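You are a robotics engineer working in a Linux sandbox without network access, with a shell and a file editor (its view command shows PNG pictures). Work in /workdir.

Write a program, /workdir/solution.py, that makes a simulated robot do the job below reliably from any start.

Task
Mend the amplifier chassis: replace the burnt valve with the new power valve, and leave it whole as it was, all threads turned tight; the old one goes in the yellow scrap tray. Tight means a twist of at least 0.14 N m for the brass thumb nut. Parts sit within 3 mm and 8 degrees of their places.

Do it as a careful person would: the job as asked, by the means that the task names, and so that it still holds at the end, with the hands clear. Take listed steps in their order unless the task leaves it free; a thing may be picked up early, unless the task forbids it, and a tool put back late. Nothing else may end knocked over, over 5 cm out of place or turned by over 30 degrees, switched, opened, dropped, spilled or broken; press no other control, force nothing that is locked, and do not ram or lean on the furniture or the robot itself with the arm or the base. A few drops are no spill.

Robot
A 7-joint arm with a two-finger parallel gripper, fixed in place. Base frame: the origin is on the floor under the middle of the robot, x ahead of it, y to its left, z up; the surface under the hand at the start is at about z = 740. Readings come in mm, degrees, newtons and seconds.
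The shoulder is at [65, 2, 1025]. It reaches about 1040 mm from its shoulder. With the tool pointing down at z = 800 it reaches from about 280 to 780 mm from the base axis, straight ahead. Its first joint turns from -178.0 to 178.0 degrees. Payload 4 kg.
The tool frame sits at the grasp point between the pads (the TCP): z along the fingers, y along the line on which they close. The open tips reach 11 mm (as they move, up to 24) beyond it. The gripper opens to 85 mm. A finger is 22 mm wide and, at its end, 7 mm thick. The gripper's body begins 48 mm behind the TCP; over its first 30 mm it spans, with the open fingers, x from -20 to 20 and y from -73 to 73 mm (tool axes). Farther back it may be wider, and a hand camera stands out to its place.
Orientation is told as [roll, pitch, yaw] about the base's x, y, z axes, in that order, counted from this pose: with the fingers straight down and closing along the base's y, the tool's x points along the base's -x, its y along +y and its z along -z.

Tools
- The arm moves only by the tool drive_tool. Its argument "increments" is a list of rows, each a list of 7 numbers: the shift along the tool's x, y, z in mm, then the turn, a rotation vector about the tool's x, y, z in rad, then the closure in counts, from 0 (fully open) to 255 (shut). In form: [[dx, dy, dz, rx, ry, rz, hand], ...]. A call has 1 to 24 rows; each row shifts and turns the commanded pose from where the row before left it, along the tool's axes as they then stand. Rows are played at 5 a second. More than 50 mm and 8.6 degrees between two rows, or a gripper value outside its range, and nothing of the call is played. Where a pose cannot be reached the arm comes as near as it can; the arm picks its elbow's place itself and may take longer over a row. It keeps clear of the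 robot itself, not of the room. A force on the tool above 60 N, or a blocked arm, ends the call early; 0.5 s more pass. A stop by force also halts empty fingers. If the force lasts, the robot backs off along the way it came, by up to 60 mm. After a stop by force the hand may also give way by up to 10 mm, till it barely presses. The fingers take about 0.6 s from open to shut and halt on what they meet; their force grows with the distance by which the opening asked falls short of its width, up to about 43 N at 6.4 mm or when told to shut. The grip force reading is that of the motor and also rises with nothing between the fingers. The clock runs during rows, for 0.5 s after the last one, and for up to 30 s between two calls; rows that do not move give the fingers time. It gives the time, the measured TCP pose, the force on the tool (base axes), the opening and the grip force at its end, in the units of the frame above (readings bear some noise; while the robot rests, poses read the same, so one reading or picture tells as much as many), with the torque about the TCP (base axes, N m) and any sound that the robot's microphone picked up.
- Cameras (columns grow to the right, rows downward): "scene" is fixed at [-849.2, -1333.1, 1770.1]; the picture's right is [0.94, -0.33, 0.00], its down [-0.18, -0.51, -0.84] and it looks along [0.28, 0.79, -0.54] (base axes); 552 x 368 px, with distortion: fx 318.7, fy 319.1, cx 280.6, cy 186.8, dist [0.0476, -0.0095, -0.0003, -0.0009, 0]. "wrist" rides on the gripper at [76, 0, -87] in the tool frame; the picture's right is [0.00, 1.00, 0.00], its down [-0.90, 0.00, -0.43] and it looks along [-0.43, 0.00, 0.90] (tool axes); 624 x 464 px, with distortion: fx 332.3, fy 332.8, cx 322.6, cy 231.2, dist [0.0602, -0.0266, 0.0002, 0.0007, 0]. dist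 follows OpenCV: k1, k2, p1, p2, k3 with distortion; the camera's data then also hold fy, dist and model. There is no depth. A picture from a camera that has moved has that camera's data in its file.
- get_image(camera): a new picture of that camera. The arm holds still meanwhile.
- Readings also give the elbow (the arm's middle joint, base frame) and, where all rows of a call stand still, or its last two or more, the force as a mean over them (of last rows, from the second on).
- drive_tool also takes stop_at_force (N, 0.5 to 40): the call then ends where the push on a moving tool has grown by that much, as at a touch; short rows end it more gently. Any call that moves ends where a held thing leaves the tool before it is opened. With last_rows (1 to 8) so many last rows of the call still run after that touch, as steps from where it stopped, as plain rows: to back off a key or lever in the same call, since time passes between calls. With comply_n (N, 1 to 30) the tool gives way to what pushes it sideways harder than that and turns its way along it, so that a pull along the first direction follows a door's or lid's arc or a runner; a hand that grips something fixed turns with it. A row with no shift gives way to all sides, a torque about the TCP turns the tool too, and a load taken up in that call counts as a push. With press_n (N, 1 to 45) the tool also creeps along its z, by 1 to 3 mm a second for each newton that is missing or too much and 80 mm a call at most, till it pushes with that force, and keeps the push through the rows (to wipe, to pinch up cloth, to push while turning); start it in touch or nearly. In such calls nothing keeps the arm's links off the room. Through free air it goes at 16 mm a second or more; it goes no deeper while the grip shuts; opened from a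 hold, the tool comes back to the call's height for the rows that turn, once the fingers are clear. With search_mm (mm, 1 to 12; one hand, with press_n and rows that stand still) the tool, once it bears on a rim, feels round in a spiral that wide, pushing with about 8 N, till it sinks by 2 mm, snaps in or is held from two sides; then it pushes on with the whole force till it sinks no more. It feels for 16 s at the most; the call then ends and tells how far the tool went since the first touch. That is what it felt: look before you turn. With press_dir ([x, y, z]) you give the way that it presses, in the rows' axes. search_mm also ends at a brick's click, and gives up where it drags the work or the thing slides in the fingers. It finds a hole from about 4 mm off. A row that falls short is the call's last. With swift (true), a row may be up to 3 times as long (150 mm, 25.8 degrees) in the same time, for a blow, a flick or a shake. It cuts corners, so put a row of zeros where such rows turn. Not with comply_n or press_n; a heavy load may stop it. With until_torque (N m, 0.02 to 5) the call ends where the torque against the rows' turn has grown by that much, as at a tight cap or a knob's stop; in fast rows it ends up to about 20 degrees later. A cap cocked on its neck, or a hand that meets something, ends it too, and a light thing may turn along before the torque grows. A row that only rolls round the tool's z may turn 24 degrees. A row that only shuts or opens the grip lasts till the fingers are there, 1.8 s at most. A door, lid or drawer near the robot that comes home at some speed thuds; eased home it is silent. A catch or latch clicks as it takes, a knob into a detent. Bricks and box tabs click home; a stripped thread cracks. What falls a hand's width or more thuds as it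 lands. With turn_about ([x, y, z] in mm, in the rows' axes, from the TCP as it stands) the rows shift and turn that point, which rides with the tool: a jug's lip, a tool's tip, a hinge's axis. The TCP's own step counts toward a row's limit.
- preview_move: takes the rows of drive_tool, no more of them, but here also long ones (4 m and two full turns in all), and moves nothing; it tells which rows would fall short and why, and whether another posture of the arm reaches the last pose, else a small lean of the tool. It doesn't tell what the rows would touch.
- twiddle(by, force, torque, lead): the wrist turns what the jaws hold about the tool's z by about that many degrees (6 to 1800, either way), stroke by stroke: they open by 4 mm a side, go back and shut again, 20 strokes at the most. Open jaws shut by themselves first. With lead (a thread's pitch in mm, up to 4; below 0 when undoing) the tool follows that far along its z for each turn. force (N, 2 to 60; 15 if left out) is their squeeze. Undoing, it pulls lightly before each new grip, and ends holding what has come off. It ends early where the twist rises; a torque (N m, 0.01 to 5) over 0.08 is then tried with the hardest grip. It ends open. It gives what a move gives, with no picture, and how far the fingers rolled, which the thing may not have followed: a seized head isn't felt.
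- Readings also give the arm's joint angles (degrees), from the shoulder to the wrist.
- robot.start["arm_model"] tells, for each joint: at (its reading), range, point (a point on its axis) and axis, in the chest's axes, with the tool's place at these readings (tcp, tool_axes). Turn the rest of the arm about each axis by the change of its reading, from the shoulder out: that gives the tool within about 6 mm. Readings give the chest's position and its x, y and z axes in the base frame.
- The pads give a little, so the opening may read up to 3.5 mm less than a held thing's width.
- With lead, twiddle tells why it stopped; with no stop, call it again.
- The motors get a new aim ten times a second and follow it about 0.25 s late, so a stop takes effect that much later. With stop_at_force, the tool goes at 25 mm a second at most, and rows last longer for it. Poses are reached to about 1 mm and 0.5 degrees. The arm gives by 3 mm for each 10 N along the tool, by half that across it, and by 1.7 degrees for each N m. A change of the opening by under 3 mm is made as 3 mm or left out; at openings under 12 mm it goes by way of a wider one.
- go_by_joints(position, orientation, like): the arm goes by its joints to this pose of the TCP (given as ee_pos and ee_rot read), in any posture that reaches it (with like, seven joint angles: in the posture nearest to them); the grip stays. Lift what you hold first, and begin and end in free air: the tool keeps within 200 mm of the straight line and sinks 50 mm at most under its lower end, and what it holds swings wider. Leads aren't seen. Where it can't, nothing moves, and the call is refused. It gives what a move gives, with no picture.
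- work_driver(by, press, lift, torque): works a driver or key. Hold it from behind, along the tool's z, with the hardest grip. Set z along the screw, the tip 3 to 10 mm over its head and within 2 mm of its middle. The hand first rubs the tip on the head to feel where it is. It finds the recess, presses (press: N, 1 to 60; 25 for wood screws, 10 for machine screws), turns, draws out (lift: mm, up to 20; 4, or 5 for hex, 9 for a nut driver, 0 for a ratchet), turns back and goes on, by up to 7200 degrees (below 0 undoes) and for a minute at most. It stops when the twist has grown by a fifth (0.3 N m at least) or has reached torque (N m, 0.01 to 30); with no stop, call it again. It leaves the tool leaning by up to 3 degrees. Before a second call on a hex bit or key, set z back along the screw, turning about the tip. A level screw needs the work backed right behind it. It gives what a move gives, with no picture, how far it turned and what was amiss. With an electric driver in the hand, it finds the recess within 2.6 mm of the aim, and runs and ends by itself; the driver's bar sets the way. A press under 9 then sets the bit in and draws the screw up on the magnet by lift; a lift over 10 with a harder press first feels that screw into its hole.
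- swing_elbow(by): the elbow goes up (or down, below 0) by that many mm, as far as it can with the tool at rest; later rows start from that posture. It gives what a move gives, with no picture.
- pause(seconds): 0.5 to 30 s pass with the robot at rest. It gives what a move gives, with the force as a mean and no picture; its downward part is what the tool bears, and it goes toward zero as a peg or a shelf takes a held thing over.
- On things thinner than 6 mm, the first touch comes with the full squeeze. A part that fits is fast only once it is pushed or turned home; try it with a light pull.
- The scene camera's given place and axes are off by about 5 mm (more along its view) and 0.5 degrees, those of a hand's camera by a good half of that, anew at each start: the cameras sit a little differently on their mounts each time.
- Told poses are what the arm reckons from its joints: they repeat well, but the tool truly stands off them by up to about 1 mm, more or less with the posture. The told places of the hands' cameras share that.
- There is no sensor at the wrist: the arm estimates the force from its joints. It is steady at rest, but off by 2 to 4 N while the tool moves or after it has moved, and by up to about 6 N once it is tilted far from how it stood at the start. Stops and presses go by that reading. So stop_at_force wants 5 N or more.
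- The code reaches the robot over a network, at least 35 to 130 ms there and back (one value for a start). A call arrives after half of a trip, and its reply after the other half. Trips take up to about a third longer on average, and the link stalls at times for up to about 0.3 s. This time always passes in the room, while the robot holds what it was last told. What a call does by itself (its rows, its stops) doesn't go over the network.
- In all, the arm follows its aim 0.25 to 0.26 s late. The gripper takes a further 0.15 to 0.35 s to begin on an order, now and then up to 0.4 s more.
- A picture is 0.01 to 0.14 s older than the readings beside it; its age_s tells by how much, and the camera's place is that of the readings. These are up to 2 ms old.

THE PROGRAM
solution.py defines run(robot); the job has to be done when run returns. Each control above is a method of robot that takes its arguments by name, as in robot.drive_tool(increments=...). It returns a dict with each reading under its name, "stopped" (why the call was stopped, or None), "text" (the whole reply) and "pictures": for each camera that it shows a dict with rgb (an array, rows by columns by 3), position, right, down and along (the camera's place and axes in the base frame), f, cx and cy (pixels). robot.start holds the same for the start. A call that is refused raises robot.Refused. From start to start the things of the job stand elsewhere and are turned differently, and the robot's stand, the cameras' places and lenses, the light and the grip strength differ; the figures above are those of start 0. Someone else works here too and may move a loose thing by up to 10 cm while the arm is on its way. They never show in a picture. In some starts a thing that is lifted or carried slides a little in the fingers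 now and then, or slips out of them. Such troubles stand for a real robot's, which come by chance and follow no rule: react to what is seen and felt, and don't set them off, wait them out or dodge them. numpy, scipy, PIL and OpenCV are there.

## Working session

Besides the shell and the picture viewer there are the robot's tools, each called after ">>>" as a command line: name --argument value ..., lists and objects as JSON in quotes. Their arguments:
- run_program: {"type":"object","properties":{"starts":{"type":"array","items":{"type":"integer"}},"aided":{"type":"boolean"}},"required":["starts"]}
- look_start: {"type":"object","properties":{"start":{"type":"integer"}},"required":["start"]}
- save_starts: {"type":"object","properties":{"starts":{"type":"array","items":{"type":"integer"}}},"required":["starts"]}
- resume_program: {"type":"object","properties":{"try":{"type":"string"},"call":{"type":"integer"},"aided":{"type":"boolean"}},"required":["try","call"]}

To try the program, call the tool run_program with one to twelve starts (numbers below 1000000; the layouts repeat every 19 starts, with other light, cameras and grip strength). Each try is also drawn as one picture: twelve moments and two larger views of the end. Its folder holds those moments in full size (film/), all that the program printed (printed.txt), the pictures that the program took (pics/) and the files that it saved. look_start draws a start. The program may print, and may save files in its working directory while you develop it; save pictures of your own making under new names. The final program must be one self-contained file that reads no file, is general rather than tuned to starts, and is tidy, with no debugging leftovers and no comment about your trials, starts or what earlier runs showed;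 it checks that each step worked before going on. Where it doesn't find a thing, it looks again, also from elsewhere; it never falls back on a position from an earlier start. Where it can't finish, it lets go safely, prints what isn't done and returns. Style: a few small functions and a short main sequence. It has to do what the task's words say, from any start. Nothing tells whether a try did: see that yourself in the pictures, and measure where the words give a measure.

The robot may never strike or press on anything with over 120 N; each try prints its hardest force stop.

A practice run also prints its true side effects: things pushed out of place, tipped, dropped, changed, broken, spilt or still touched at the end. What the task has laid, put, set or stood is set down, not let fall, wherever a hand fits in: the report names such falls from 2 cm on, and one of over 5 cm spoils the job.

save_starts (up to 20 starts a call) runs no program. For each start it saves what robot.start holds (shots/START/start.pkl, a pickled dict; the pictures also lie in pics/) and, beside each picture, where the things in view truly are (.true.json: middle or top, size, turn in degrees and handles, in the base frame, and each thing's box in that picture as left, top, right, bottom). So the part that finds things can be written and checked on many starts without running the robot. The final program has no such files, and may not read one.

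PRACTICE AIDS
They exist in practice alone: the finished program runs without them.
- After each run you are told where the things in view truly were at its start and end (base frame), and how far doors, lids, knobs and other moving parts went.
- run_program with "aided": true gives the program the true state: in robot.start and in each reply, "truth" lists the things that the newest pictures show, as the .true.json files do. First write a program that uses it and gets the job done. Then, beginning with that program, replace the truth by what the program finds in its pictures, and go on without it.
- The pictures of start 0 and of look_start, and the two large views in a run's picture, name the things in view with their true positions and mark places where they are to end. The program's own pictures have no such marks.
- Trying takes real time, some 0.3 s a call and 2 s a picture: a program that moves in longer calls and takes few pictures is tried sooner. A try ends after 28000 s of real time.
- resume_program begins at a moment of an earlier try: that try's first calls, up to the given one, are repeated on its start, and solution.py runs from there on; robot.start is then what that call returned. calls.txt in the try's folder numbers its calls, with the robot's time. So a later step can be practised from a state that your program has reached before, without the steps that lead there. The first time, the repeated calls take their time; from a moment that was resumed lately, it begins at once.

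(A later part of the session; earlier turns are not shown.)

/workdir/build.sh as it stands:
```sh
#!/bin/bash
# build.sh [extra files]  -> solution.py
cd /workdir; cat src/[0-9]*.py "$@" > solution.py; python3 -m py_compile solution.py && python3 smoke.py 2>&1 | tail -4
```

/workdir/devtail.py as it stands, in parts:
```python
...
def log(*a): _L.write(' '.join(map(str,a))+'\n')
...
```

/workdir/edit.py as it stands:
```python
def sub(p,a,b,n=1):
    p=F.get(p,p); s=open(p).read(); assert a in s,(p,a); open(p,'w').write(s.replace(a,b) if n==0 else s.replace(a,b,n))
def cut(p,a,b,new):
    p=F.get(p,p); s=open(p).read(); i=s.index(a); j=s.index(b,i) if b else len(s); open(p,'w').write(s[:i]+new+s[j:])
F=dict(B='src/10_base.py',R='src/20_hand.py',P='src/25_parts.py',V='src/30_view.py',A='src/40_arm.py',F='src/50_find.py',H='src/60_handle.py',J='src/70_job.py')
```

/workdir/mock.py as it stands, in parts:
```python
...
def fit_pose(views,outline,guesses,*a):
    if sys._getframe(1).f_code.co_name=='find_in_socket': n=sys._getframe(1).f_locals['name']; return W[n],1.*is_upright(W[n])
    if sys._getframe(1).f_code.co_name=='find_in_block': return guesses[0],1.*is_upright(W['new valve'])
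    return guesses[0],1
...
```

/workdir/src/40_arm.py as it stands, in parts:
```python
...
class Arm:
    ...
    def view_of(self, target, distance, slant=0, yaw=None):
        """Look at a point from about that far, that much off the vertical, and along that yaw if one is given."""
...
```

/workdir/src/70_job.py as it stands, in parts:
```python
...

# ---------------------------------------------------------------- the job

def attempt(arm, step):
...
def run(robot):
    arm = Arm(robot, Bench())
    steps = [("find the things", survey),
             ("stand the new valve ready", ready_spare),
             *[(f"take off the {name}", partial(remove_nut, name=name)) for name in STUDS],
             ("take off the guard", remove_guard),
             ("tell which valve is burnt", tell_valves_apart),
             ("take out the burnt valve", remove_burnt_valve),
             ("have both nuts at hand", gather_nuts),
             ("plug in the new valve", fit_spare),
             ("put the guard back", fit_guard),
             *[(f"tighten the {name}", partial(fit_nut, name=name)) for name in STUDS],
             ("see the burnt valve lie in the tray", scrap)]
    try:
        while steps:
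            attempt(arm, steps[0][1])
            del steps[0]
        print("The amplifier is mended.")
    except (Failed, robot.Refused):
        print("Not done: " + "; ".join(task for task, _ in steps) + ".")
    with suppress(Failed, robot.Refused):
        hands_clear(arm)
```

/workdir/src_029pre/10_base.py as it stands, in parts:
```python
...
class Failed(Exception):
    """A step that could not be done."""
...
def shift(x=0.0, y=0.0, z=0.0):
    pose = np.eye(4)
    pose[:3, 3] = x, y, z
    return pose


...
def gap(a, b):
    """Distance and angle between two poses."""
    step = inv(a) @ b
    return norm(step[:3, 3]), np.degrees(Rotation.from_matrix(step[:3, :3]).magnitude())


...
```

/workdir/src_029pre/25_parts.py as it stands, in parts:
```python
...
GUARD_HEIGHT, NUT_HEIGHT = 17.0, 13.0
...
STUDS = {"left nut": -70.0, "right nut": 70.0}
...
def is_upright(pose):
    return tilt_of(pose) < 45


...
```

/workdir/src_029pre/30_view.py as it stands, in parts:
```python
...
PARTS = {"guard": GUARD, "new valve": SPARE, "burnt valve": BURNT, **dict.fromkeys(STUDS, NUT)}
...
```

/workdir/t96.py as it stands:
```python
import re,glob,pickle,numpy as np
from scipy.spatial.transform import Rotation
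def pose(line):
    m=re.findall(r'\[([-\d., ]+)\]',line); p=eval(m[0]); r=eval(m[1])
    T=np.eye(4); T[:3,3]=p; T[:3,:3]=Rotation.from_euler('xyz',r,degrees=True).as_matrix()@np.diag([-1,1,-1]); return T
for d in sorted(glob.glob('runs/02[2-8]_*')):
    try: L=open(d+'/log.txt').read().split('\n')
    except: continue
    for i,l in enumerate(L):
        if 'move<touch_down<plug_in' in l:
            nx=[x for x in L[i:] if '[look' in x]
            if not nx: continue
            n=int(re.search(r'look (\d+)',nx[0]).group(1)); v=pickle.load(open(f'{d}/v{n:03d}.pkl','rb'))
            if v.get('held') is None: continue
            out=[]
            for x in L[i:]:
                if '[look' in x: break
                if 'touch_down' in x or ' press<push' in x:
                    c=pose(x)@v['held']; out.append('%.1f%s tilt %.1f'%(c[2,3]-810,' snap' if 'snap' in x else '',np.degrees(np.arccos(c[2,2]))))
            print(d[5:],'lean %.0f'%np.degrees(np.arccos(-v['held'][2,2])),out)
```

>>> run_program --starts '[202,207,214,222,226,227,230,231,232,233,234,235]' --aided true

```text
start 202: the program ran to its end; ended at 1108 s after 381 calls; force stops 0; side effects: none; picture: runs/029_start202/film.png
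truly, at the start (base frame, mm): amplifier chassis middle [309.0, 468.0, 829.0], turned -54.0 degrees; red valve guard middle [290.0, 454.0, 885.0], turned -54.0 degrees; power valve middle [274.0, 477.0, 841.0], turned -54.0 degrees; power valve middle [585.0, 317.0, 765.0], turned -3.0 degrees; brass thumb nut middle [249.0, 511.0, 900.0], turned -54.0 degrees; brass thumb nut middle [332.0, 398.0, 900.0], turned -54.0 degrees; burnt valve middle [307.0, 432.0, 841.0], turned -54.0 degrees; yellow scrap tray inside top [446.0, 194.0, 754.0], turned -46.0 degrees; yellow scrap tray middle [446.0, 194.0, 762.0], turned -46.0 degrees; amplifier board middle [347.0, 406.0, 753.0], turned -46.0 degrees
truly, at the end (base frame, mm): amplifier chassis middle [309.0, 467.0, 829.0], turned -54.0 degrees; red valve guard middle [291.0, 455.0, 885.0], turned -54.0 degrees; power valve middle [274.0, 477.0, 841.0], turned -54.0 degrees; power valve middle [307.0, 431.0, 841.0], turned -54.0 degrees; burnt valve middle [444.0, 194.0, 769.0], turned -145.0 degrees; yellow scrap tray inside top [446.0, 194.0, 754.0], turned -46.0 degrees; yellow scrap tray middle [446.0, 194.0, 762.0], turned -46.0 degrees; amplifier board middle [347.0, 406.0, 753.0], turned -46.0 degrees
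Trouble: the right nut slipped out of the fingers.
The amplifier is mended.

start 207: the program ran to its end; ended at 902 s after 317 calls; force stops 0; side effects: none; picture: runs/029_start207/film.png
truly, at the start (base frame, mm): amplifier chassis middle [404.0, 425.0, 829.0], turned -50.0 degrees; red valve guard middle [386.0, 411.0, 885.0], turned -50.0 degrees; power valve middle [368.0, 432.0, 841.0], turned -50.0 degrees; power valve middle [660.0, 254.0, 765.0], turned 42.0 degrees; brass thumb nut middle [342.0, 464.0, 900.0], turned -50.0 degrees; brass thumb nut middle [431.0, 357.0, 900.0], turned -50.0 degrees; burnt valve middle [404.0, 389.0, 841.0], turned -50.0 degrees; yellow scrap tray inside top [536.0, 116.0, 754.0], turned -47.0 degrees
truly, at the end (base frame, mm): amplifier chassis middle [403.0, 424.0, 829.0], turned -50.0 degrees; red valve guard middle [387.0, 411.0, 885.0], turned -50.0 degrees; power valve middle [368.0, 432.0, 841.0], turned -50.0 degrees; power valve middle [404.0, 389.0, 841.0], turned -50.0 degrees; brass thumb nut middle [341.0, 464.0, 900.0], turned -90.0 degrees; burnt valve middle [537.0, 122.0, 769.0], turned 43.0 degrees; yellow scrap tray inside top [536.0, 116.0, 754.0], turned -47.0 degrees; yellow scrap tray middle [536.0, 116.0, 762.0], turned -47.0 degrees; amplifier board middle [439.0, 329.0, 753.0], turned -47.0 degrees; amplifier leaflet middle [625.0, 534.0, 873.0], turned -44.0 degrees
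The amplifier is mended.

start 214: the program ran to its end; ended at 948 s after 327 calls; force stops 0; side effects: none; picture: runs/029_start214/film.png
truly, at the start (base frame, mm): amplifier chassis middle [580.0, -130.0, 829.0], turned -48.0 degrees; red valve guard middle [563.0, -145.0, 885.0], turned -48.0 degrees; power valve middle [544.0, -124.0, 841.0], turned -48.0 degrees; power valve middle [699.0, -378.0, 765.0], turned -26.0 degrees; brass thumb nut middle [516.0, -93.0, 900.0], turned -48.0 degrees; brass thumb nut middle [610.0, -197.0, 900.0], turned -48.0 degrees; burnt valve middle [582.0, -166.0, 841.0], turned -48.0 degrees; yellow scrap tray inside top [513.0, -372.0, 754.0], turned -89.0 degrees; yellow scrap tray middle [513.0, -372.0, 762.0], turned -89.0 degrees
truly, at the end (base frame, mm): amplifier chassis middle [580.0, -130.0, 829.0], turned -48.0 degrees; red valve guard middle [564.0, -145.0, 885.0], turned -48.0 degrees; power valve middle [544.0, -124.0, 841.0], turned -48.0 degrees; power valve middle [582.0, -166.0, 841.0], turned -48.0 degrees; burnt valve middle [519.0, -366.0, 769.0], turned -9.0 degrees; yellow scrap tray inside top [513.0, -372.0, 754.0], turned -89.0 degrees; yellow scrap tray middle [513.0, -372.0, 762.0], turned -89.0 degrees; amplifier board middle [585.0, -149.0, 753.0], turned -89.0 degrees; amplifier leaflet middle [883.0, -254.0, 873.0], turned -97.0 degrees
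truly, parts that move: brown carton right bottom flap turns from 90 (shut) to 0 (open) degrees: 1 at the start, 1 to 1 on the way, 1 at the end; brown carton left bottom flap turns from 90 (shut) to 0 (open) degrees: -1.1 at the start, -1.1 to -1.1 on the way, -1.1 at the end; brown carton front bottom flap turns from 90 (shut) to 0 (open) degrees: 0.2 at the start, 0.2 to 0.2 on the way, 0.2 at the end
The amplifier is mended.

start 222: the program ran to its end; ended at 1286 s after 453 calls; force stops 0; side effects: none; picture: runs/029_start222/film.png
truly, at the start (base frame, mm): amplifier chassis middle [384.0, -478.0, 829.0], turned -143.0 degrees; red valve guard middle [370.0, -460.0, 885.0], turned -143.0 degrees; power valve middle [392.0, -443.0, 841.0], turned -143.0 degrees; power valve middle [215.0, -837.0, 765.0], turned 81.0 degrees; brass thumb nut middle [426.0, -417.0, 900.0], turned -143.0 degrees; brass thumb nut middle [314.0, -502.0, 900.0], turned -143.0 degrees; burnt valve middle [348.0, -477.0, 841.0], turned -143.0 degrees; yellow scrap tray inside top [97.0, -705.0, 754.0], turned -133.0 degrees
truly, at the end (base frame, mm): amplifier chassis middle [383.0, -478.0, 829.0], turned -143.0 degrees; red valve guard middle [370.0, -460.0, 885.0], turned -143.0 degrees; power valve middle [392.0, -443.0, 841.0], turned -143.0 degrees; power valve middle [347.0, -477.0, 841.0], turned -143.0 degrees; burnt valve middle [99.0, -701.0, 769.0], turned 119.0 degrees; yellow scrap tray inside top [97.0, -705.0, 754.0], turned -133.0 degrees; yellow scrap tray middle [97.0, -705.0, 762.0], turned -133.0 degrees; amplifier board middle [303.0, -594.0, 753.0], turned -133.0 degrees; amplifier leaflet middle [534.0, -764.0, 873.0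], turned -136.0 degrees
truly, parts that move: brown carton right bottom flap turns from 90 (shut) to 0 (open) degrees: 1 at the start, 1 to 1 on the way, 1 at the end; brown carton front bottom flap turns from 90 (shut) to 0 (open) degrees: 0.2 at the start, 0.2 to 0.2 on the way, 0.2 at the end
Trouble: the right nut slipped out of the fingers.
Trouble: the guard is not where it should be.
The amplifier is mended.

start 226: the program ran to its end; ended at 1051 s after 335 calls; force stops 0; side effects: none; picture: runs/029_start226/film.png
truly, at the start (base frame, mm): amplifier chassis middle [404.0, 425.0, 829.0], turned -50.0 degrees; red valve guard middle [386.0, 411.0, 885.0], turned -50.0 degrees; power valve middle [368.0, 432.0, 841.0], turned -50.0 degrees; power valve middle [660.0, 254.0, 765.0], turned 42.0 degrees; brass thumb nut middle [342.0, 464.0, 900.0], turned -50.0 degrees; brass thumb nut middle [431.0, 357.0, 900.0], turned -50.0 degrees; burnt valve middle [404.0, 389.0, 841.0], turned -50.0 degrees; yellow scrap tray inside top [536.0, 116.0, 754.0], turned -47.0 degrees; amplifier board middle [439.0, 330.0, 753.0], turned -47.0 degrees
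truly, at the end (base frame, mm): amplifier chassis middle [404.0, 426.0, 829.0], turned -50.0 degrees; red valve guard middle [388.0, 411.0, 885.0], turned -50.0 degrees; power valve middle [369.0, 433.0, 841.0], turned -50.0 degrees; power valve middle [404.0, 389.0, 841.0], turned -50.0 degrees; brass thumb nut middle [342.0, 465.0, 900.0], turned 31.0 degrees; burnt valve middle [530.0, 118.0, 769.0], turned -156.0 degrees; yellow scrap tray inside top [536.0, 117.0, 754.0], turned -47.0 degrees; yellow scrap tray middle [536.0, 117.0, 762.0], turned -47.0 degrees; amplifier board middle [440.0, 330.0, 753.0], turned -47.0 degrees; amplifier leaflet middle [625.0, 534.0, 873.0], turned -44.0 degrees
truly, parts that move: brown carton right bottom flap turns from 90 (shut) to 0 (open) degrees: 1 at the start, 1 to 1 on the way, 1 at the end; brown carton left bottom flap turns from 90 (shut) to 0 (open) degrees: -1.1 at the start, -1.1 to -1.1 on the way, -1.1 at the end; brown carton front bottom flap turns from 90 (shut) to 0 (open) degrees: 0.2 at the start, 0.2 to 0.2 on the way, 0.2 at the end
Trouble: the left nut slipped out of the fingers.
The amplifier is mended.

start 227: the program ran to its end; ended at 1173 s after 440 calls; force stops 0; side effects: none; picture: runs/029_start227/film.png
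truly, at the start (base frame, mm): amplifier chassis middle [401.0, -477.0, 829.0], turned -123.0 degrees; red valve guard middle [382.0, -465.0, 885.0], turned -123.0 degrees; power valve middle [398.0, -441.0, 841.0], turned -123.0 degrees; power valve middle [268.0, -738.0, 765.0], turned 45.0 degrees; brass thumb nut middle [420.0, -406.0, 900.0], turned -123.0 degrees; burnt valve middle [367.0, -488.0, 841.0], turned -123.0 degrees; yellow scrap tray inside top [136.0, -586.0, 754.0], turned -137.0 degrees
truly, at the end (base frame, mm): amplifier chassis middle [402.0, -478.0, 829.0], turned -123.0 degrees; red valve guard middle [383.0, -466.0, 885.0], turned -123.0 degrees; power valve middle [398.0, -442.0, 841.0], turned -123.0 degrees; power valve middle [367.0, -489.0, 841.0], turned -123.0 degrees; burnt valve middle [142.0, -589.0, 769.0], turned -53.0 degrees; yellow scrap tray inside top [136.0, -587.0, 754.0], turned -137.0 degrees; yellow scrap tray middle [136.0, -587.0, 762.0], turned -137.0 degrees; amplifier board middle [350.0, -490.0, 753.0], turned -137.0 degrees; amplifier leaflet middle [537.0, -719.0, 873.0], turned -135.0 degrees
truly, parts that move: brown carton right bottom flap turns from 90 (shut) to 0 (open) degrees: 1 at the start, 1 to 1 on the way, 1 at the end; brown carton left bottom flap turns from 90 (shut) to 0 (open) degrees: -1.1 at the start, -1.1 to -1.1 on the way, -1.1 at the end; brown carton front bottom flap turns from 90 (shut) to 0 (open) degrees: 0.2 at the start, 0.2 to 0.2 on the way, 0.2 at the end
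Trouble: the right nut slipped out of the fingers.
Trouble: the new valve has shifted too far in the fingers.
Trouble: the left nut slipped out of the fingers.
The amplifier is mended.

start 230: the program ran to its end; ended at 847 s after 274 calls; force stops 0; side effects: none; picture: runs/029_start230/film.png
truly, at the start (base frame, mm): amplifier chassis middle [313.0, -285.0, 829.0], turned -157.0 degrees; red valve guard middle [304.0, -264.0, 885.0], turned -157.0 degrees; power valve middle [330.0, -253.0, 841.0], turned -157.0 degrees; power valve middle [162.0, -557.0, 798.0], turned -133.0 degrees; brass thumb nut middle [369.0, -237.0, 900.0], turned -157.0 degrees; brass thumb nut middle [240.0, -291.0, 900.0], turned -157.0 degrees; burnt valve middle [279.0, -275.0, 841.0], turned -157.0 degrees; yellow scrap tray inside top [51.0, -478.0, 754.0], turned -133.0 degrees; amplifier board middle [257.0, -366.0, 753.0], turned -133.0 degrees
truly, at the end (base frame, mm): amplifier chassis middle [313.0, -284.0, 829.0], turned -157.0 degrees; red valve guard middle [305.0, -262.0, 885.0], turned -157.0 degrees; power valve middle [331.0, -252.0, 841.0], turned -157.0 degrees; power valve middle [278.0, -272.0, 841.0], turned -157.0 degrees; brass thumb nut middle [369.0, -236.0, 900.0], turned -81.0 degrees; brass thumb nut middle [240.0, -290.0, 900.0], turned -116.0 degrees; burnt valve middle [53.0, -469.0, 769.0], turned 117.0 degrees; yellow scrap tray inside top [51.0, -478.0, 754.0], turned -133.0 degrees; yellow scrap tray middle [51.0, -478.0, 762.0], turned -133.0 degrees; amplifier board middle [257.0, -365.0, 753.0], turned -133.0 degrees
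The amplifier is mended.

start 231: the program ran to its end; ended at 1190 s after 430 calls; force stops 0; side effects: none; picture: runs/029_start231/film.png
truly, at the start (base frame, mm): amplifier chassis middle [303.0, -509.0, 829.0], turned -139.0 degrees; red valve guard middle [288.0, -492.0, 885.0], turned -139.0 degrees; power valve middle [309.0, -474.0, 841.0], turned -139.0 degrees; power valve middle [189.0, -760.0, 765.0], turned 56.0 degrees; brass thumb nut middle [340.0, -446.0, 900.0], turned -139.0 degrees; brass thumb nut middle [235.0, -539.0, 900.0], turned -139.0 degrees; burnt valve middle [267.0, -511.0, 841.0], turned -139.0 degrees; yellow scrap tray inside top [66.0, -621.0, 754.0], turned -136.0 degrees
truly, at the end (base frame, mm): amplifier chassis middle [303.0, -510.0, 829.0], turned -139.0 degrees; red valve guard middle [288.0, -493.0, 885.0], turned -139.0 degrees; power valve middle [309.0, -474.0, 841.0], turned -139.0 degrees; power valve middle [267.0, -511.0, 841.0], turned -139.0 degrees; brass thumb nut middle [235.0, -539.0, 900.0], turned 138.0 degrees; burnt valve middle [75.0, -621.0, 769.0], turned -34.0 degrees; yellow scrap tray inside top [67.0, -622.0, 754.0], turned -136.0 degrees; yellow scrap tray middle [67.0, -622.0, 762.0], turned -136.0 degrees; amplifier board middle [278.0, -520.0, 753.0], turned -136.0 degrees; amplifier leaflet middle [440.0, -743.0, 873.0], turned -136.0 degrees
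Trouble: the right nut slipped out of the fingers.
The amplifier is mended.

start 232: the program ran to its end; ended at 822 s after 265 calls; force stops 0; side effects: none; picture: runs/029_start232/film.png
truly, at the start (base frame, mm): amplifier chassis middle [471.0, -506.0, 829.0], turned -178.0 degrees; red valve guard middle [470.0, -484.0, 885.0], turned -178.0 degrees; power valve middle [498.0, -482.0, 841.0], turned -178.0 degrees; power valve middle [223.0, -514.0, 798.0], turned -180.0 degrees; brass thumb nut middle [540.0, -481.0, 900.0], turned -178.0 degrees; brass thumb nut middle [400.0, -486.0, 900.0], turned -178.0 degrees; burnt valve middle [442.0, -485.0, 841.0], turned -178.0 degrees; yellow scrap tray inside top [205.0, -379.0, 754.0], turned -180.0 degrees; yellow scrap tray middle [205.0, -379.0, 762.0], turned -180.0 degrees
truly, at the end (base frame, mm): amplifier chassis middle [470.0, -506.0, 829.0], turned -178.0 degrees; red valve guard middle [470.0, -484.0, 885.0], turned -178.0 degrees; power valve middle [497.0, -482.0, 841.0], turned -178.0 degrees; power valve middle [441.0, -484.0, 841.0], turned -178.0 degrees; brass thumb nut middle [539.0, -480.0, 900.0], turned 140.0 degrees; brass thumb nut middle [399.0, -486.0, 900.0], turned 171.0 degrees; burnt valve middle [201.0, -385.0, 769.0], turned 100.0 degrees; yellow scrap tray inside top [205.0, -379.0, 754.0], turned -180.0 degrees; yellow scrap tray middle [205.0, -379.0, 762.0], turned -180.0 degrees; amplifier board middle [427.0, -453.0, 753.0], turned -180.0 degrees; amplifier leaflet middle [447.0, -726.0, 873.0], turned -179.0 degrees
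The amplifier is mended.

start 233: the program ran to its end; ended at 979 s after 341 calls; force stops 0; side effects: none; picture: runs/029_start233/film.png
truly, at the start (base frame, mm): amplifier chassis middle [580.0, -130.0, 829.0], turned -48.0 degrees; red valve guard middle [563.0, -145.0, 885.0], turned -48.0 degrees; power valve middle [544.0, -124.0, 841.0], turned -48.0 degrees; power valve middle [699.0, -377.0, 765.0], turned -26.0 degrees; brass thumb nut middle [516.0, -93.0, 900.0], turned -48.0 degrees; brass thumb nut middle [610.0, -196.0, 900.0], turned -48.0 degrees; burnt valve middle [582.0, -165.0, 841.0], turned -48.0 degrees; yellow scrap tray inside top [513.0, -372.0, 754.0], turned -89.0 degrees; amplifier board middle [586.0, -149.0, 753.0], turned -89.0 degrees
truly, at the end (base frame, mm): amplifier chassis middle [580.0, -130.0, 829.0], turned -48.0 degrees; red valve guard middle [564.0, -145.0, 885.0], turned -48.0 degrees; power valve middle [544.0, -124.0, 841.0], turned -48.0 degrees; power valve middle [582.0, -166.0, 841.0], turned -48.0 degrees; burnt valve middle [514.0, -367.0, 769.0], turned -9.0 degrees; yellow scrap tray inside top [513.0, -371.0, 754.0], turned -89.0 degrees; yellow scrap tray middle [513.0, -371.0, 762.0], turned -89.0 degrees; amplifier board middle [586.0, -149.0, 753.0], turned -89.0 degrees; amplifier leaflet middle [884.0, -254.0, 873.0], turned -97.0 degrees
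truly, parts that move: brown carton right bottom flap turns from 90 (shut) to 0 (open) degrees: 1 at the start, 1 to 1 on the way, 1 at the end; brown carton front bottom flap turns from 90 (shut) to 0 (open) degrees: 0.2 at the start, 0.2 to 0.2 on the way, 0.2 at the end
Trouble: the guard slipped out of the fingers.
The amplifier is mended.

start 234: the program ran to its end; ended at 1380 s after 477 calls; force stops 0; side effects: none; picture: runs/029_start234/film.png
truly, at the start (base frame, mm): amplifier chassis middle [153.0, 527.0, 829.0], turned -43.0 degrees; red valve guard middle [138.0, 510.0, 885.0], turned -43.0 degrees; power valve middle [117.0, 529.0, 841.0], turned -43.0 degrees; power valve middle [437.0, 469.0, 765.0], turned 33.0 degrees; brass thumb nut middle [189.0, 463.0, 900.0], turned -43.0 degrees; burnt valve middle [158.0, 491.0, 841.0], turned -43.0 degrees; yellow scrap tray inside top [339.0, 355.0, 754.0], turned 122.0 degrees
truly, at the end (base frame, mm): amplifier chassis middle [153.0, 527.0, 829.0], turned -43.0 degrees; red valve guard middle [137.0, 510.0, 885.0], turned -43.0 degrees; power valve middle [117.0, 529.0, 841.0], turned -43.0 degrees; power valve middle [157.0, 491.0, 841.0], turned -43.0 degrees; brass thumb nut middle [188.0, 463.0, 900.0], turned -39.0 degrees; burnt valve middle [339.0, 355.0, 769.0], turned 31.0 degrees; yellow scrap tray inside top [339.0, 355.0, 754.0], turned 122.0 degrees; yellow scrap tray middle [339.0, 355.0, 762.0], turned 122.0 degrees; amplifier board middle [207.0, 549.0, 753.0], turned -48.0 degrees; amplifier leaflet middle [417.0, 749.0, 873.0], turned -42.0 degrees
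Trouble: the guard is not where it should be.
Trouble: the left nut slipped out of the fingers.
The amplifier is mended.

start 235: the program ran to its end; ended at 763 s after 260 calls; force stops 0; side effects: none; picture: runs/029_start235/film.png
truly, at the start (base frame, mm): amplifier chassis middle [318.0, -514.0, 829.0], turned -110.0 degrees; red valve guard middle [296.0, -506.0, 885.0], turned -110.0 degrees; power valve middle [306.0, -480.0, 841.0], turned -110.0 degrees; power valve middle [168.0, -760.0, 798.0], turned -133.0 degrees; brass thumb nut middle [321.0, -440.0, 900.0], turned -110.0 degrees; burnt valve middle [287.0, -532.0, 841.0], turned -110.0 degrees; yellow scrap tray inside top [57.0, -681.0, 754.0], turned -133.0 degrees
truly, at the end (base frame, mm): amplifier chassis middle [317.0, -515.0, 829.0], turned -110.0 degrees; red valve guard middle [297.0, -507.0, 885.0], turned -110.0 degrees; power valve middle [306.0, -480.0, 841.0], turned -110.0 degrees; power valve middle [286.0, -533.0, 841.0], turned -110.0 degrees; brass thumb nut middle [272.0, -572.0, 900.0], turned -126.0 degrees; burnt valve middle [62.0, -680.0, 769.0], turned -52.0 degrees; yellow scrap tray inside top [57.0, -681.0, 754.0], turned -133.0 degrees; yellow scrap tray middle [57.0, -681.0, 762.0], turned -133.0 degrees; amplifier board middle [263.0, -569.0, 753.0], turned -133.0 degrees
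truly, parts that move: brown carton left bottom flap turns from 90 (shut) to 0 (open) degrees: -1.1 at the start, -1.1 to -1.1 on the way, -1.1 at the end; brown carton right bottom flap turns from 90 (shut) to 0 (open) degrees: 1 at the start, 1 to 1 on the way, 1 at the end
The amplifier is mended.
```

View /workdir/runs/029_start227/film.png

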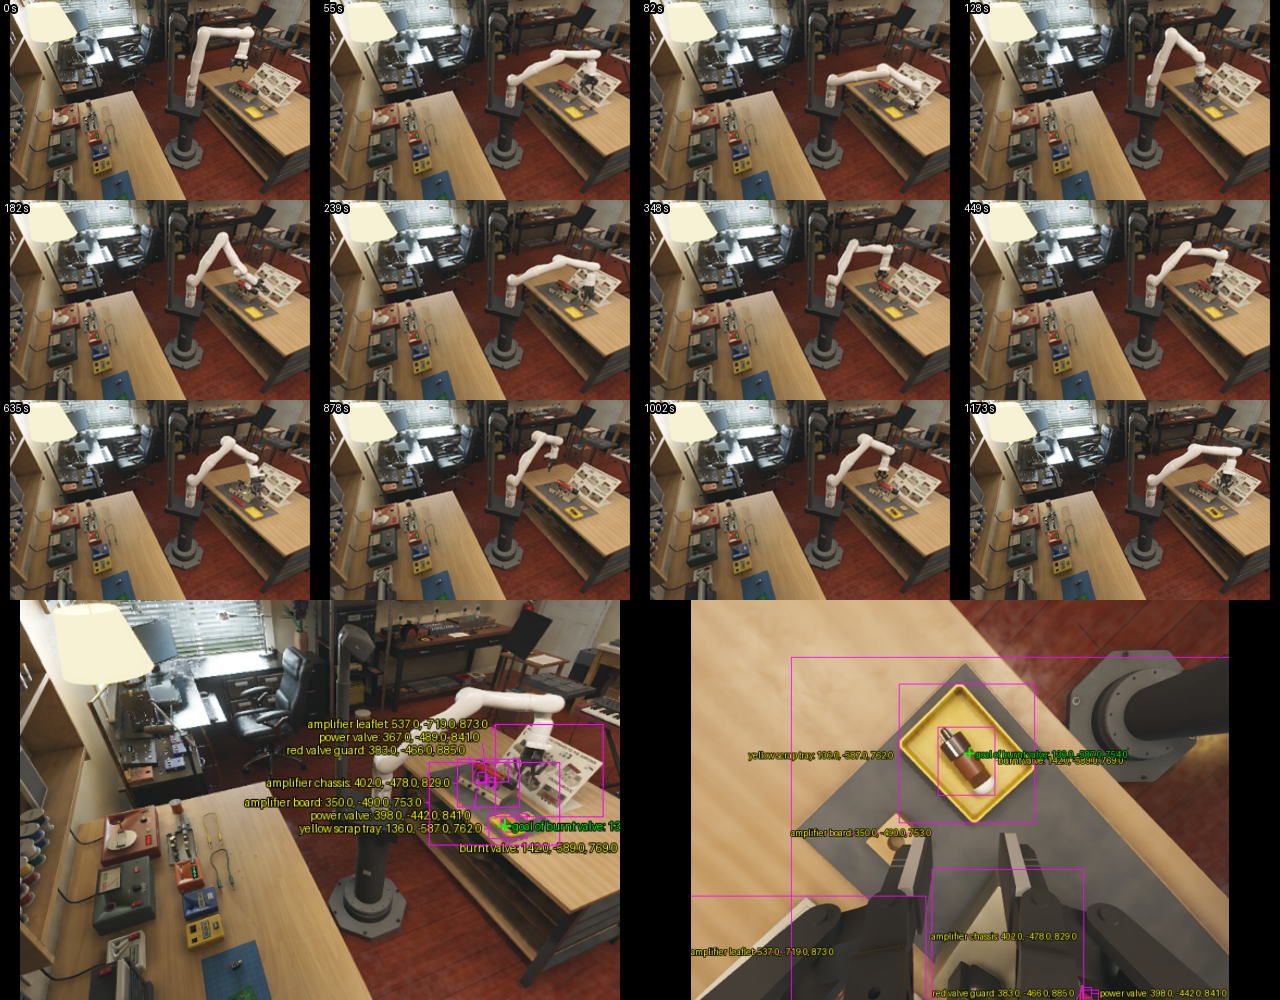

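```bash
cd /workdir; for r in 227 222 234 233; do echo == $r; grep -n -E "PRINT|LOCATED|touch_down<plug_in|press<push" runs/029_start$r/log.txt | sed -E 's/stopped in row.*//; s/q \[.*\]//' | cut -c1-170; done; sed -i 's/02\[2-8\]/029/' t96.py; python3 t96.py
```

```text
== 227
29:LOCATED new valve chassis [292.  24. -39.] board [243.  96.  16.] tilt 92
55:LOCATED new valve chassis [  45. -107.  -39.] board [ 34. -89.  16.] tilt 92
98:LOCATED new valve chassis [252.  -6. -38.] board [211.  58.  16.] tilt 0
126:LOCATED new valve chassis [250.  -3. -38.] board [209.  60.  16.] tilt 0
153:LOCATED left nut chassis [-226.   21.  -42.] board [-259.  -29.   13.] tilt 0
174:PRINT Trouble: the right nut slipped out of the fingers.
181:LOCATED right nut chassis [-206.   73.  -42.] board [-252.   27.   13.] tilt 0
202:LOCATED guard chassis [  51. -108.  -38.] board [ 40. -89.  17.] tilt 0
237:LOCATED burnt valve chassis [ 263. -145.  -35.] board [255. -74.  20.] tilt 92
246:LOCATED new valve chassis [251.  -3. -38.] board [209.  61.  16.] tilt 0
266:PRINT Trouble: the new valve has shifted too far in the fingers.
284:LOCATED new valve chassis [253.  -6. -38.] board [212.  59.  16.] tilt 0
301:    t768 W1003 move<touch_down<plug_in [361.5, -484.5, 877.6] [-0.3, -34.6, -31.7] F [-0.4, 0.7, 1.4] Tz -0.1 w 28.1  
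302:    t770 W1009 press<push_home<plug_in [361.5, -484.4, 867.4] [-0.5, -35.2, -31.4] F [-2.7, 7.6, 31.9] Tz 0.02 w 28.1  heard: snap
303:    t771 W1011 by_joints<press<push_home [361.5, -484.6, 868.1] [-0.4, -35.2, -31.4] F [-0.4, 1.8, 5.2] Tz 0.02 w 28.1  
319:LOCATED new valve chassis [28.  0.  6.] board [-8. 11. 61.] tilt 1
322:LOCATED guard chassis [  52. -108.  -38.] board [ 41. -89.  17.] tilt 0
347:LOCATED left nut chassis [-226.   21.  -42.] board [-260.  -29.   13.] tilt 0
361:PRINT Trouble: the left nut slipped out of the fingers.
369:LOCATED left nut chassis [-226.   21.  -42.] board [-260.  -29.   13.] tilt 0
404:LOCATED right nut chassis [-206.   73.  -42.] board [-253.   26.   13.] tilt 0
442:LOCATED burnt valve chassis [ 263. -143.  -35.] board [254. -73.  20.] tilt 92
443:PRINT The amplifier is mended.
== 222
25:LOCATED new valve chassis [375. 186. -39.] board [255.  77.  16.] tilt 92
49:LOCATED new valve chassis [199.  58. -39.] board [ 59. -20.  16.] tilt 92
101:LOCATED new valve chassis [325. 160. -38.] board [201.  59.  16.] tilt 0
138:LOCATED new valve chassis [324. 162. -38.] board [200.  62.  16.] tilt 0
167:LOCATED left nut chassis [255.  98. -42.] board [121.  10.  13.] tilt 0
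186:PRINT Trouble: the right nut slipped out of the fingers.
216:LOCATED right nut chassis [262.  40. -42.] board [118. -49.  13.] tilt 0
237:LOCATED guard chassis [203.  49. -38.] board [ 61. -29.  17.] tilt 0
269:LOCATED burnt valve chassis [392.  27. -35.] board [244. -83.  20.] tilt 92
278:LOCATED new valve chassis [324. 162. -38.] board [201.  62.  16.] tilt 0
295:    t865 W1107 move<touch_down<plug_in [343.8, -471.7, 887.0] [-0.2, -25.7, -62.8] F [0.6, -2.3, 2.7] Tz 0.16 w 27.6  
296:    t867 W1112 press<push_home<plug_in [344.2, -472.2, 876.4] [0.0, -26.8, -63.4] F [-4.1, 4.9, 31.1] Tz 0.07 w 27.6  heard: snap
297:    t868 W1113 by_joints<press<push_home [344.0, -472.0, 877.0] [0.0, -27.0, -63.5] F [0.8, -1.2, 3.0] Tz 0.2 w 27.6  
311:LOCATED new valve chassis [28.  0.  6.] board [-119.  -48.   61.] tilt 1
315:LOCATED guard chassis [203.  49. -38.] board [ 61. -30.  17.] tilt 0
325:PRINT Trouble: the guard is not where it should be.
334:LOCATED guard chassis [209. 111. -38.] board [78. 31. 17.] tilt 0
355:LOCATED guard chassis [202.  48. -38.] board [ 60. -30.  17.] tilt 0
380:LOCATED left nut chassis [255.  98. -42.] board [121.  10.  13.] tilt 0
418:LOCATED right nut chassis [262.  39. -42.] board [118. -49.  13.] tilt 0
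455:LOCATED burnt valve chassis [392.  27. -35.] board [244. -83.  20.] tilt 92
456:PRINT The amplifier is mended.
== 234
25:LOCATED new valve chassis [276. 165. -39.] board [238. 110.  16.] tilt 92
52:LOCATED new valve chassis [235. 119. -39.] board [201.  61.  16.] tilt 0
80:LOCATED left nut chassis [-212.   65.  -42.] board [-240.  -30.   13.] tilt 0
147:LOCATED right nut chassis [316. 120. -42.] board [281.  69.  13.] tilt 0
168:LOCATED guard chassis [ -4. 168. -38.] board [-41.  90.  17.] tilt 0
201:LOCATED burnt valve chassis [223.  25. -35.] board [197. -33.  20.] tilt 92
208:LOCATED new valve chassis [235. 119. -39.] board [201.  61.  16.] tilt 0
228:    t672 W988 move<touch_down<plug_in [153.9, 487.5, 882.5] [0.5, -20.8, 35.7] F [-0.9, 0.9, 1.8] Tz 0.09 w 27.7  
229:    t675 W991 press<push_home<plug_in [154.4, 488.2, 872.0] [0.4, -21.5, 35.3] F [0.0, -5.6, 31.6] Tz -0.16 w 27.2  heard: snap
230:    t676 W993 by_joints<press<push_home [154.3, 488.1, 873.2] [0.4, -21.5, 35.2] F [-0.7, 1.2, 2.5] Tz -0.14 w 27.2  
246:LOCATED new valve chassis [28. -0.  5.] board [  5. -76.  60.] tilt 1
252:LOCATED guard chassis [ -4. 168. -38.] board [-41.  90.  17.] tilt 0
260:PRINT Trouble: the guard is not where it should be.
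269:LOCATED guard chassis [-95. 154. -38.] board [-131.   68.   17.] tilt 0
290:LOCATED guard chassis [ -0. 187. -38.] board [-40. 109.  17.] tilt 0
313:LOCATED left nut chassis [-212.   65.  -42.] board [-240.  -31.   13.] tilt 0
326:PRINT Trouble: the left nut slipped out of the fingers.
334:LOCATED left nut chassis [-216.   69.  -42.] board [-245.  -27.   13.] tilt 0
453:LOCATED right nut chassis [315. 120. -42.] board [280.  69.  13.] tilt 0
490:LOCATED burnt valve chassis [223.  26. -35.] board [197. -33.  20.] tilt 92
491:PRINT The amplifier is mended.
== 233
29:LOCATED new valve chassis [248. -31. -39.] board [203. 119.  16.] tilt 92
49:LOCATED new valve chassis [ 38. -92. -39.] board [ 86. -66.  16.] tilt 92
82:LOCATED new valve chassis [211. -79. -38.] board [207.  58.  16.] tilt 0
110:LOCATED left nut chassis [-71. 188. -42.] board [-181.   69.   13.] tilt 0
136:LOCATED right nut chassis [-119.  284.  -42.] board [-281.  109.   13.] tilt 0
157:LOCATED guard chassis [-167.  169.  -38.] board [-240.   -9.   17.] tilt 0
188:LOCATED burnt valve chassis [ 149. -211.  -35.] board [249. -81.  20.] tilt 92
197:LOCATED new valve chassis [211. -79. -38.] board [207.  58.  16.] tilt 0
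215:    t601 W776 move<touch_down<plug_in [575.8, -168.1, 885.7] [0.1, -20.0, 27.2] F [0.1, -0.8, 0.4] Tz 0.13 w 27.3  
216:    t603 W781 press<push_home<plug_in [577.3, -167.6, 875.3] [0.0, -20.4, 27.3] F [-8.8, 5.9, 30.8] Tz -0.02 w 26.7  heard: snap
217:    t604 W783 by_joints<press<push_home [577.1, -167.5, 876.0] [-0.1, -20.4, 27.4] F [-1.0, 2.6, 2.0] Tz -0.05 w 26.7  
230:LOCATED new valve chassis [28. -1.  5.] board [18. -5. 60.] tilt 0
237:LOCATED guard chassis [-168.  169.  -38.] board [-240.  -10.   17.] tilt 0
249:PRINT Trouble: the guard slipped out of the fingers.
255:LOCATED guard chassis [-170.  168.  -38.] board [-242.  -12.   17.] tilt 0
278:LOCATED left nut chassis [-71. 188. -42.] board [-181.   70.   13.] tilt 0
314:LOCATED right nut chassis [-120.  285.  -42.] board [-283.  109.   13.] tilt 0
351:LOCATED burnt valve chassis [ 149. -211.  -35.] board [249. -81.  20.] tilt 92
352:PRINT The amplifier is mended.
029_start202 lean 21 ['8.9 tilt 0.3', '4.2 tilt 0.2']
029_start207 lean 21 ['6.4 tilt 0.2', '-4.5 snap tilt 1.0']
029_start214 lean 21 ['7.3 tilt 0.1', '-2.2 snap tilt 0.2']
029_start222 lean 26 ['6.6 tilt 0.2', '-3.8 snap tilt 1.1']
029_start226 lean 21 ['8.2 tilt 0.1', '-2.5 snap tilt 0.6']
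029_start227 lean 35 ['7.9 tilt 0.0', '-2.2 snap tilt 0.6']
029_start230 lean 21 ['13.2 tilt 0.4']
029_start230 lean 22 ['12.9 tilt 0.1']
029_start230 lean 22 ['11.8 tilt 0.1', '-1.5 snap tilt 0.6']
029_start231 lean 21 ['7.1 tilt 0.1', '-3.7 snap tilt 1.0']
029_start232 lean 21 ['9.3 tilt 0.1', '-1.7 snap tilt 0.9']
029_start233 lean 20 ['8.5 tilt 0.1', '-1.8 snap tilt 0.4']
029_start234 lean 21 ['7.7 tilt 0.0', '-2.7 snap tilt 0.7']
029_start235 lean 35 ['8.8 tilt 0.2', '-1.1 snap tilt 0.3']
```

```bash
cd /workdir; grep -n -E "plug_in|push_home" runs/029_start202/log.txt | sed -E 's/stopped in row.*//; s/q \[.*\]//' | cut -c1-170; cat > e2.py <<'EOF'
from edit import *
sub('J','''# ---------------------------------------------------------------- the job
''','''def inspect(arm):
    """See that the guard lies on its posts with both nuts right down on it."""
    seat = arm.bench.seat("guard")
    view = arm.view_of(seat[:3, 3], 200, 30)
    guard = sight(view, "guard", seat)
    for name, x in STUDS.items():
        nut = guard @ shift(x, 0, NUT_HEIGHT)
        if gap(sight(view, name, nut), nut)[0] > 2.5:
            raise Failed(f"the {name} does not sit on the guard")


# ---------------------------------------------------------------- the job
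''')
sub('J','''             ("see the burnt valve lie in the tray", scrap)]''','''             ("see the burnt valve lie in the tray", scrap),
             ("see that the chassis is closed", inspect)]''')
EOF
python3 e2.py; cat >> devtail.py <<'EOF'
_sight=sight
def sight(view,name,pose):
    s,q=fit_pose([view],PARTS[name].outline,[pose],(3,3,0,0,0,0 if is_upright(pose) and name!="guard" else 3))
    log('      SIGHT',name,'q %.2f off %.1f'%(q,gap(s,pose)[0]))
    return _sight(view,name,pose)
EOF
./build.sh devtail.py; OMP_NUM_THREADS=1 python3 mock.py 4 9 | cut -c1-200
```

```text
185:  [look 37] check_load<plug_in<fit_spare
188:    t554 W727 move<touch_down<plug_in [303.2, 430.4, 883.5] [-0.5, -21.1, 26.0] F [2.7, 1.1, 3.8] Tz 0.11 w 27.4  
189:    t556 W732 press<push_home<plug_in [303.0, 430.7, 878.7] [-0.5, -21.5, 25.5] F [-0.9, -5.7, 31.6] Tz -0.24 w 27.4  
190:    t558 W733 by_joints<press<push_home [303.0, 430.7, 879.3] [-0.5, -21.6, 25.1] F [3.0, -0.6, 4.4] Tz -0.13 w 27.4  
191:  [look 38] check_load<push_home<plug_in<fit_spare
194:    t562 W743 press<push_home<plug_in [303.6, 430.3, 872.8] [0.0, -21.8, 24.5] F [3.5, -6.3, 32.7] Tz 0.03 w 27.4  heard: snap
195:    t563 W746 by_joints<press<push_home [303.5, 430.1, 873.5] [0.0, -21.8, 24.3] F [4.8, -0.5, 5.2] Tz 0.14 w 27.4  
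196:  [look 39] check_load<push_home<plug_in<fit_spare
199:    t566 W755 grip<release<plug_in [303.1, 429.8, 873.6] [0.1, -22.1, 24.2] F [3.7, -0.3, 3.3] Tz 0.24 w 35.9  
Trouble: the arm fell short of its pose.
smoke ok
The amplifier is mended.
4 sim 664 calls 215 cpu 34 put left(-219,-50)t0 | put right(281,110)t0 | put guard(-20,-90)t0 | take burnt lean45 tilt45 z48 | put burnt(195,-79)t45 | take new lean20 tilt20 z50 | put new(-15,32)t20 |
The amplifier is mended.
9 sim 716 calls 252 cpu 35 take new lean104 tilt12 z45 | put new(106,74)t14 | take new lean55 tilt37 z44 | put new(205,60)t55 | put left(-280,-50)t0 | put right(120,10)t0 | put guard(-180,90)t0 | take
```

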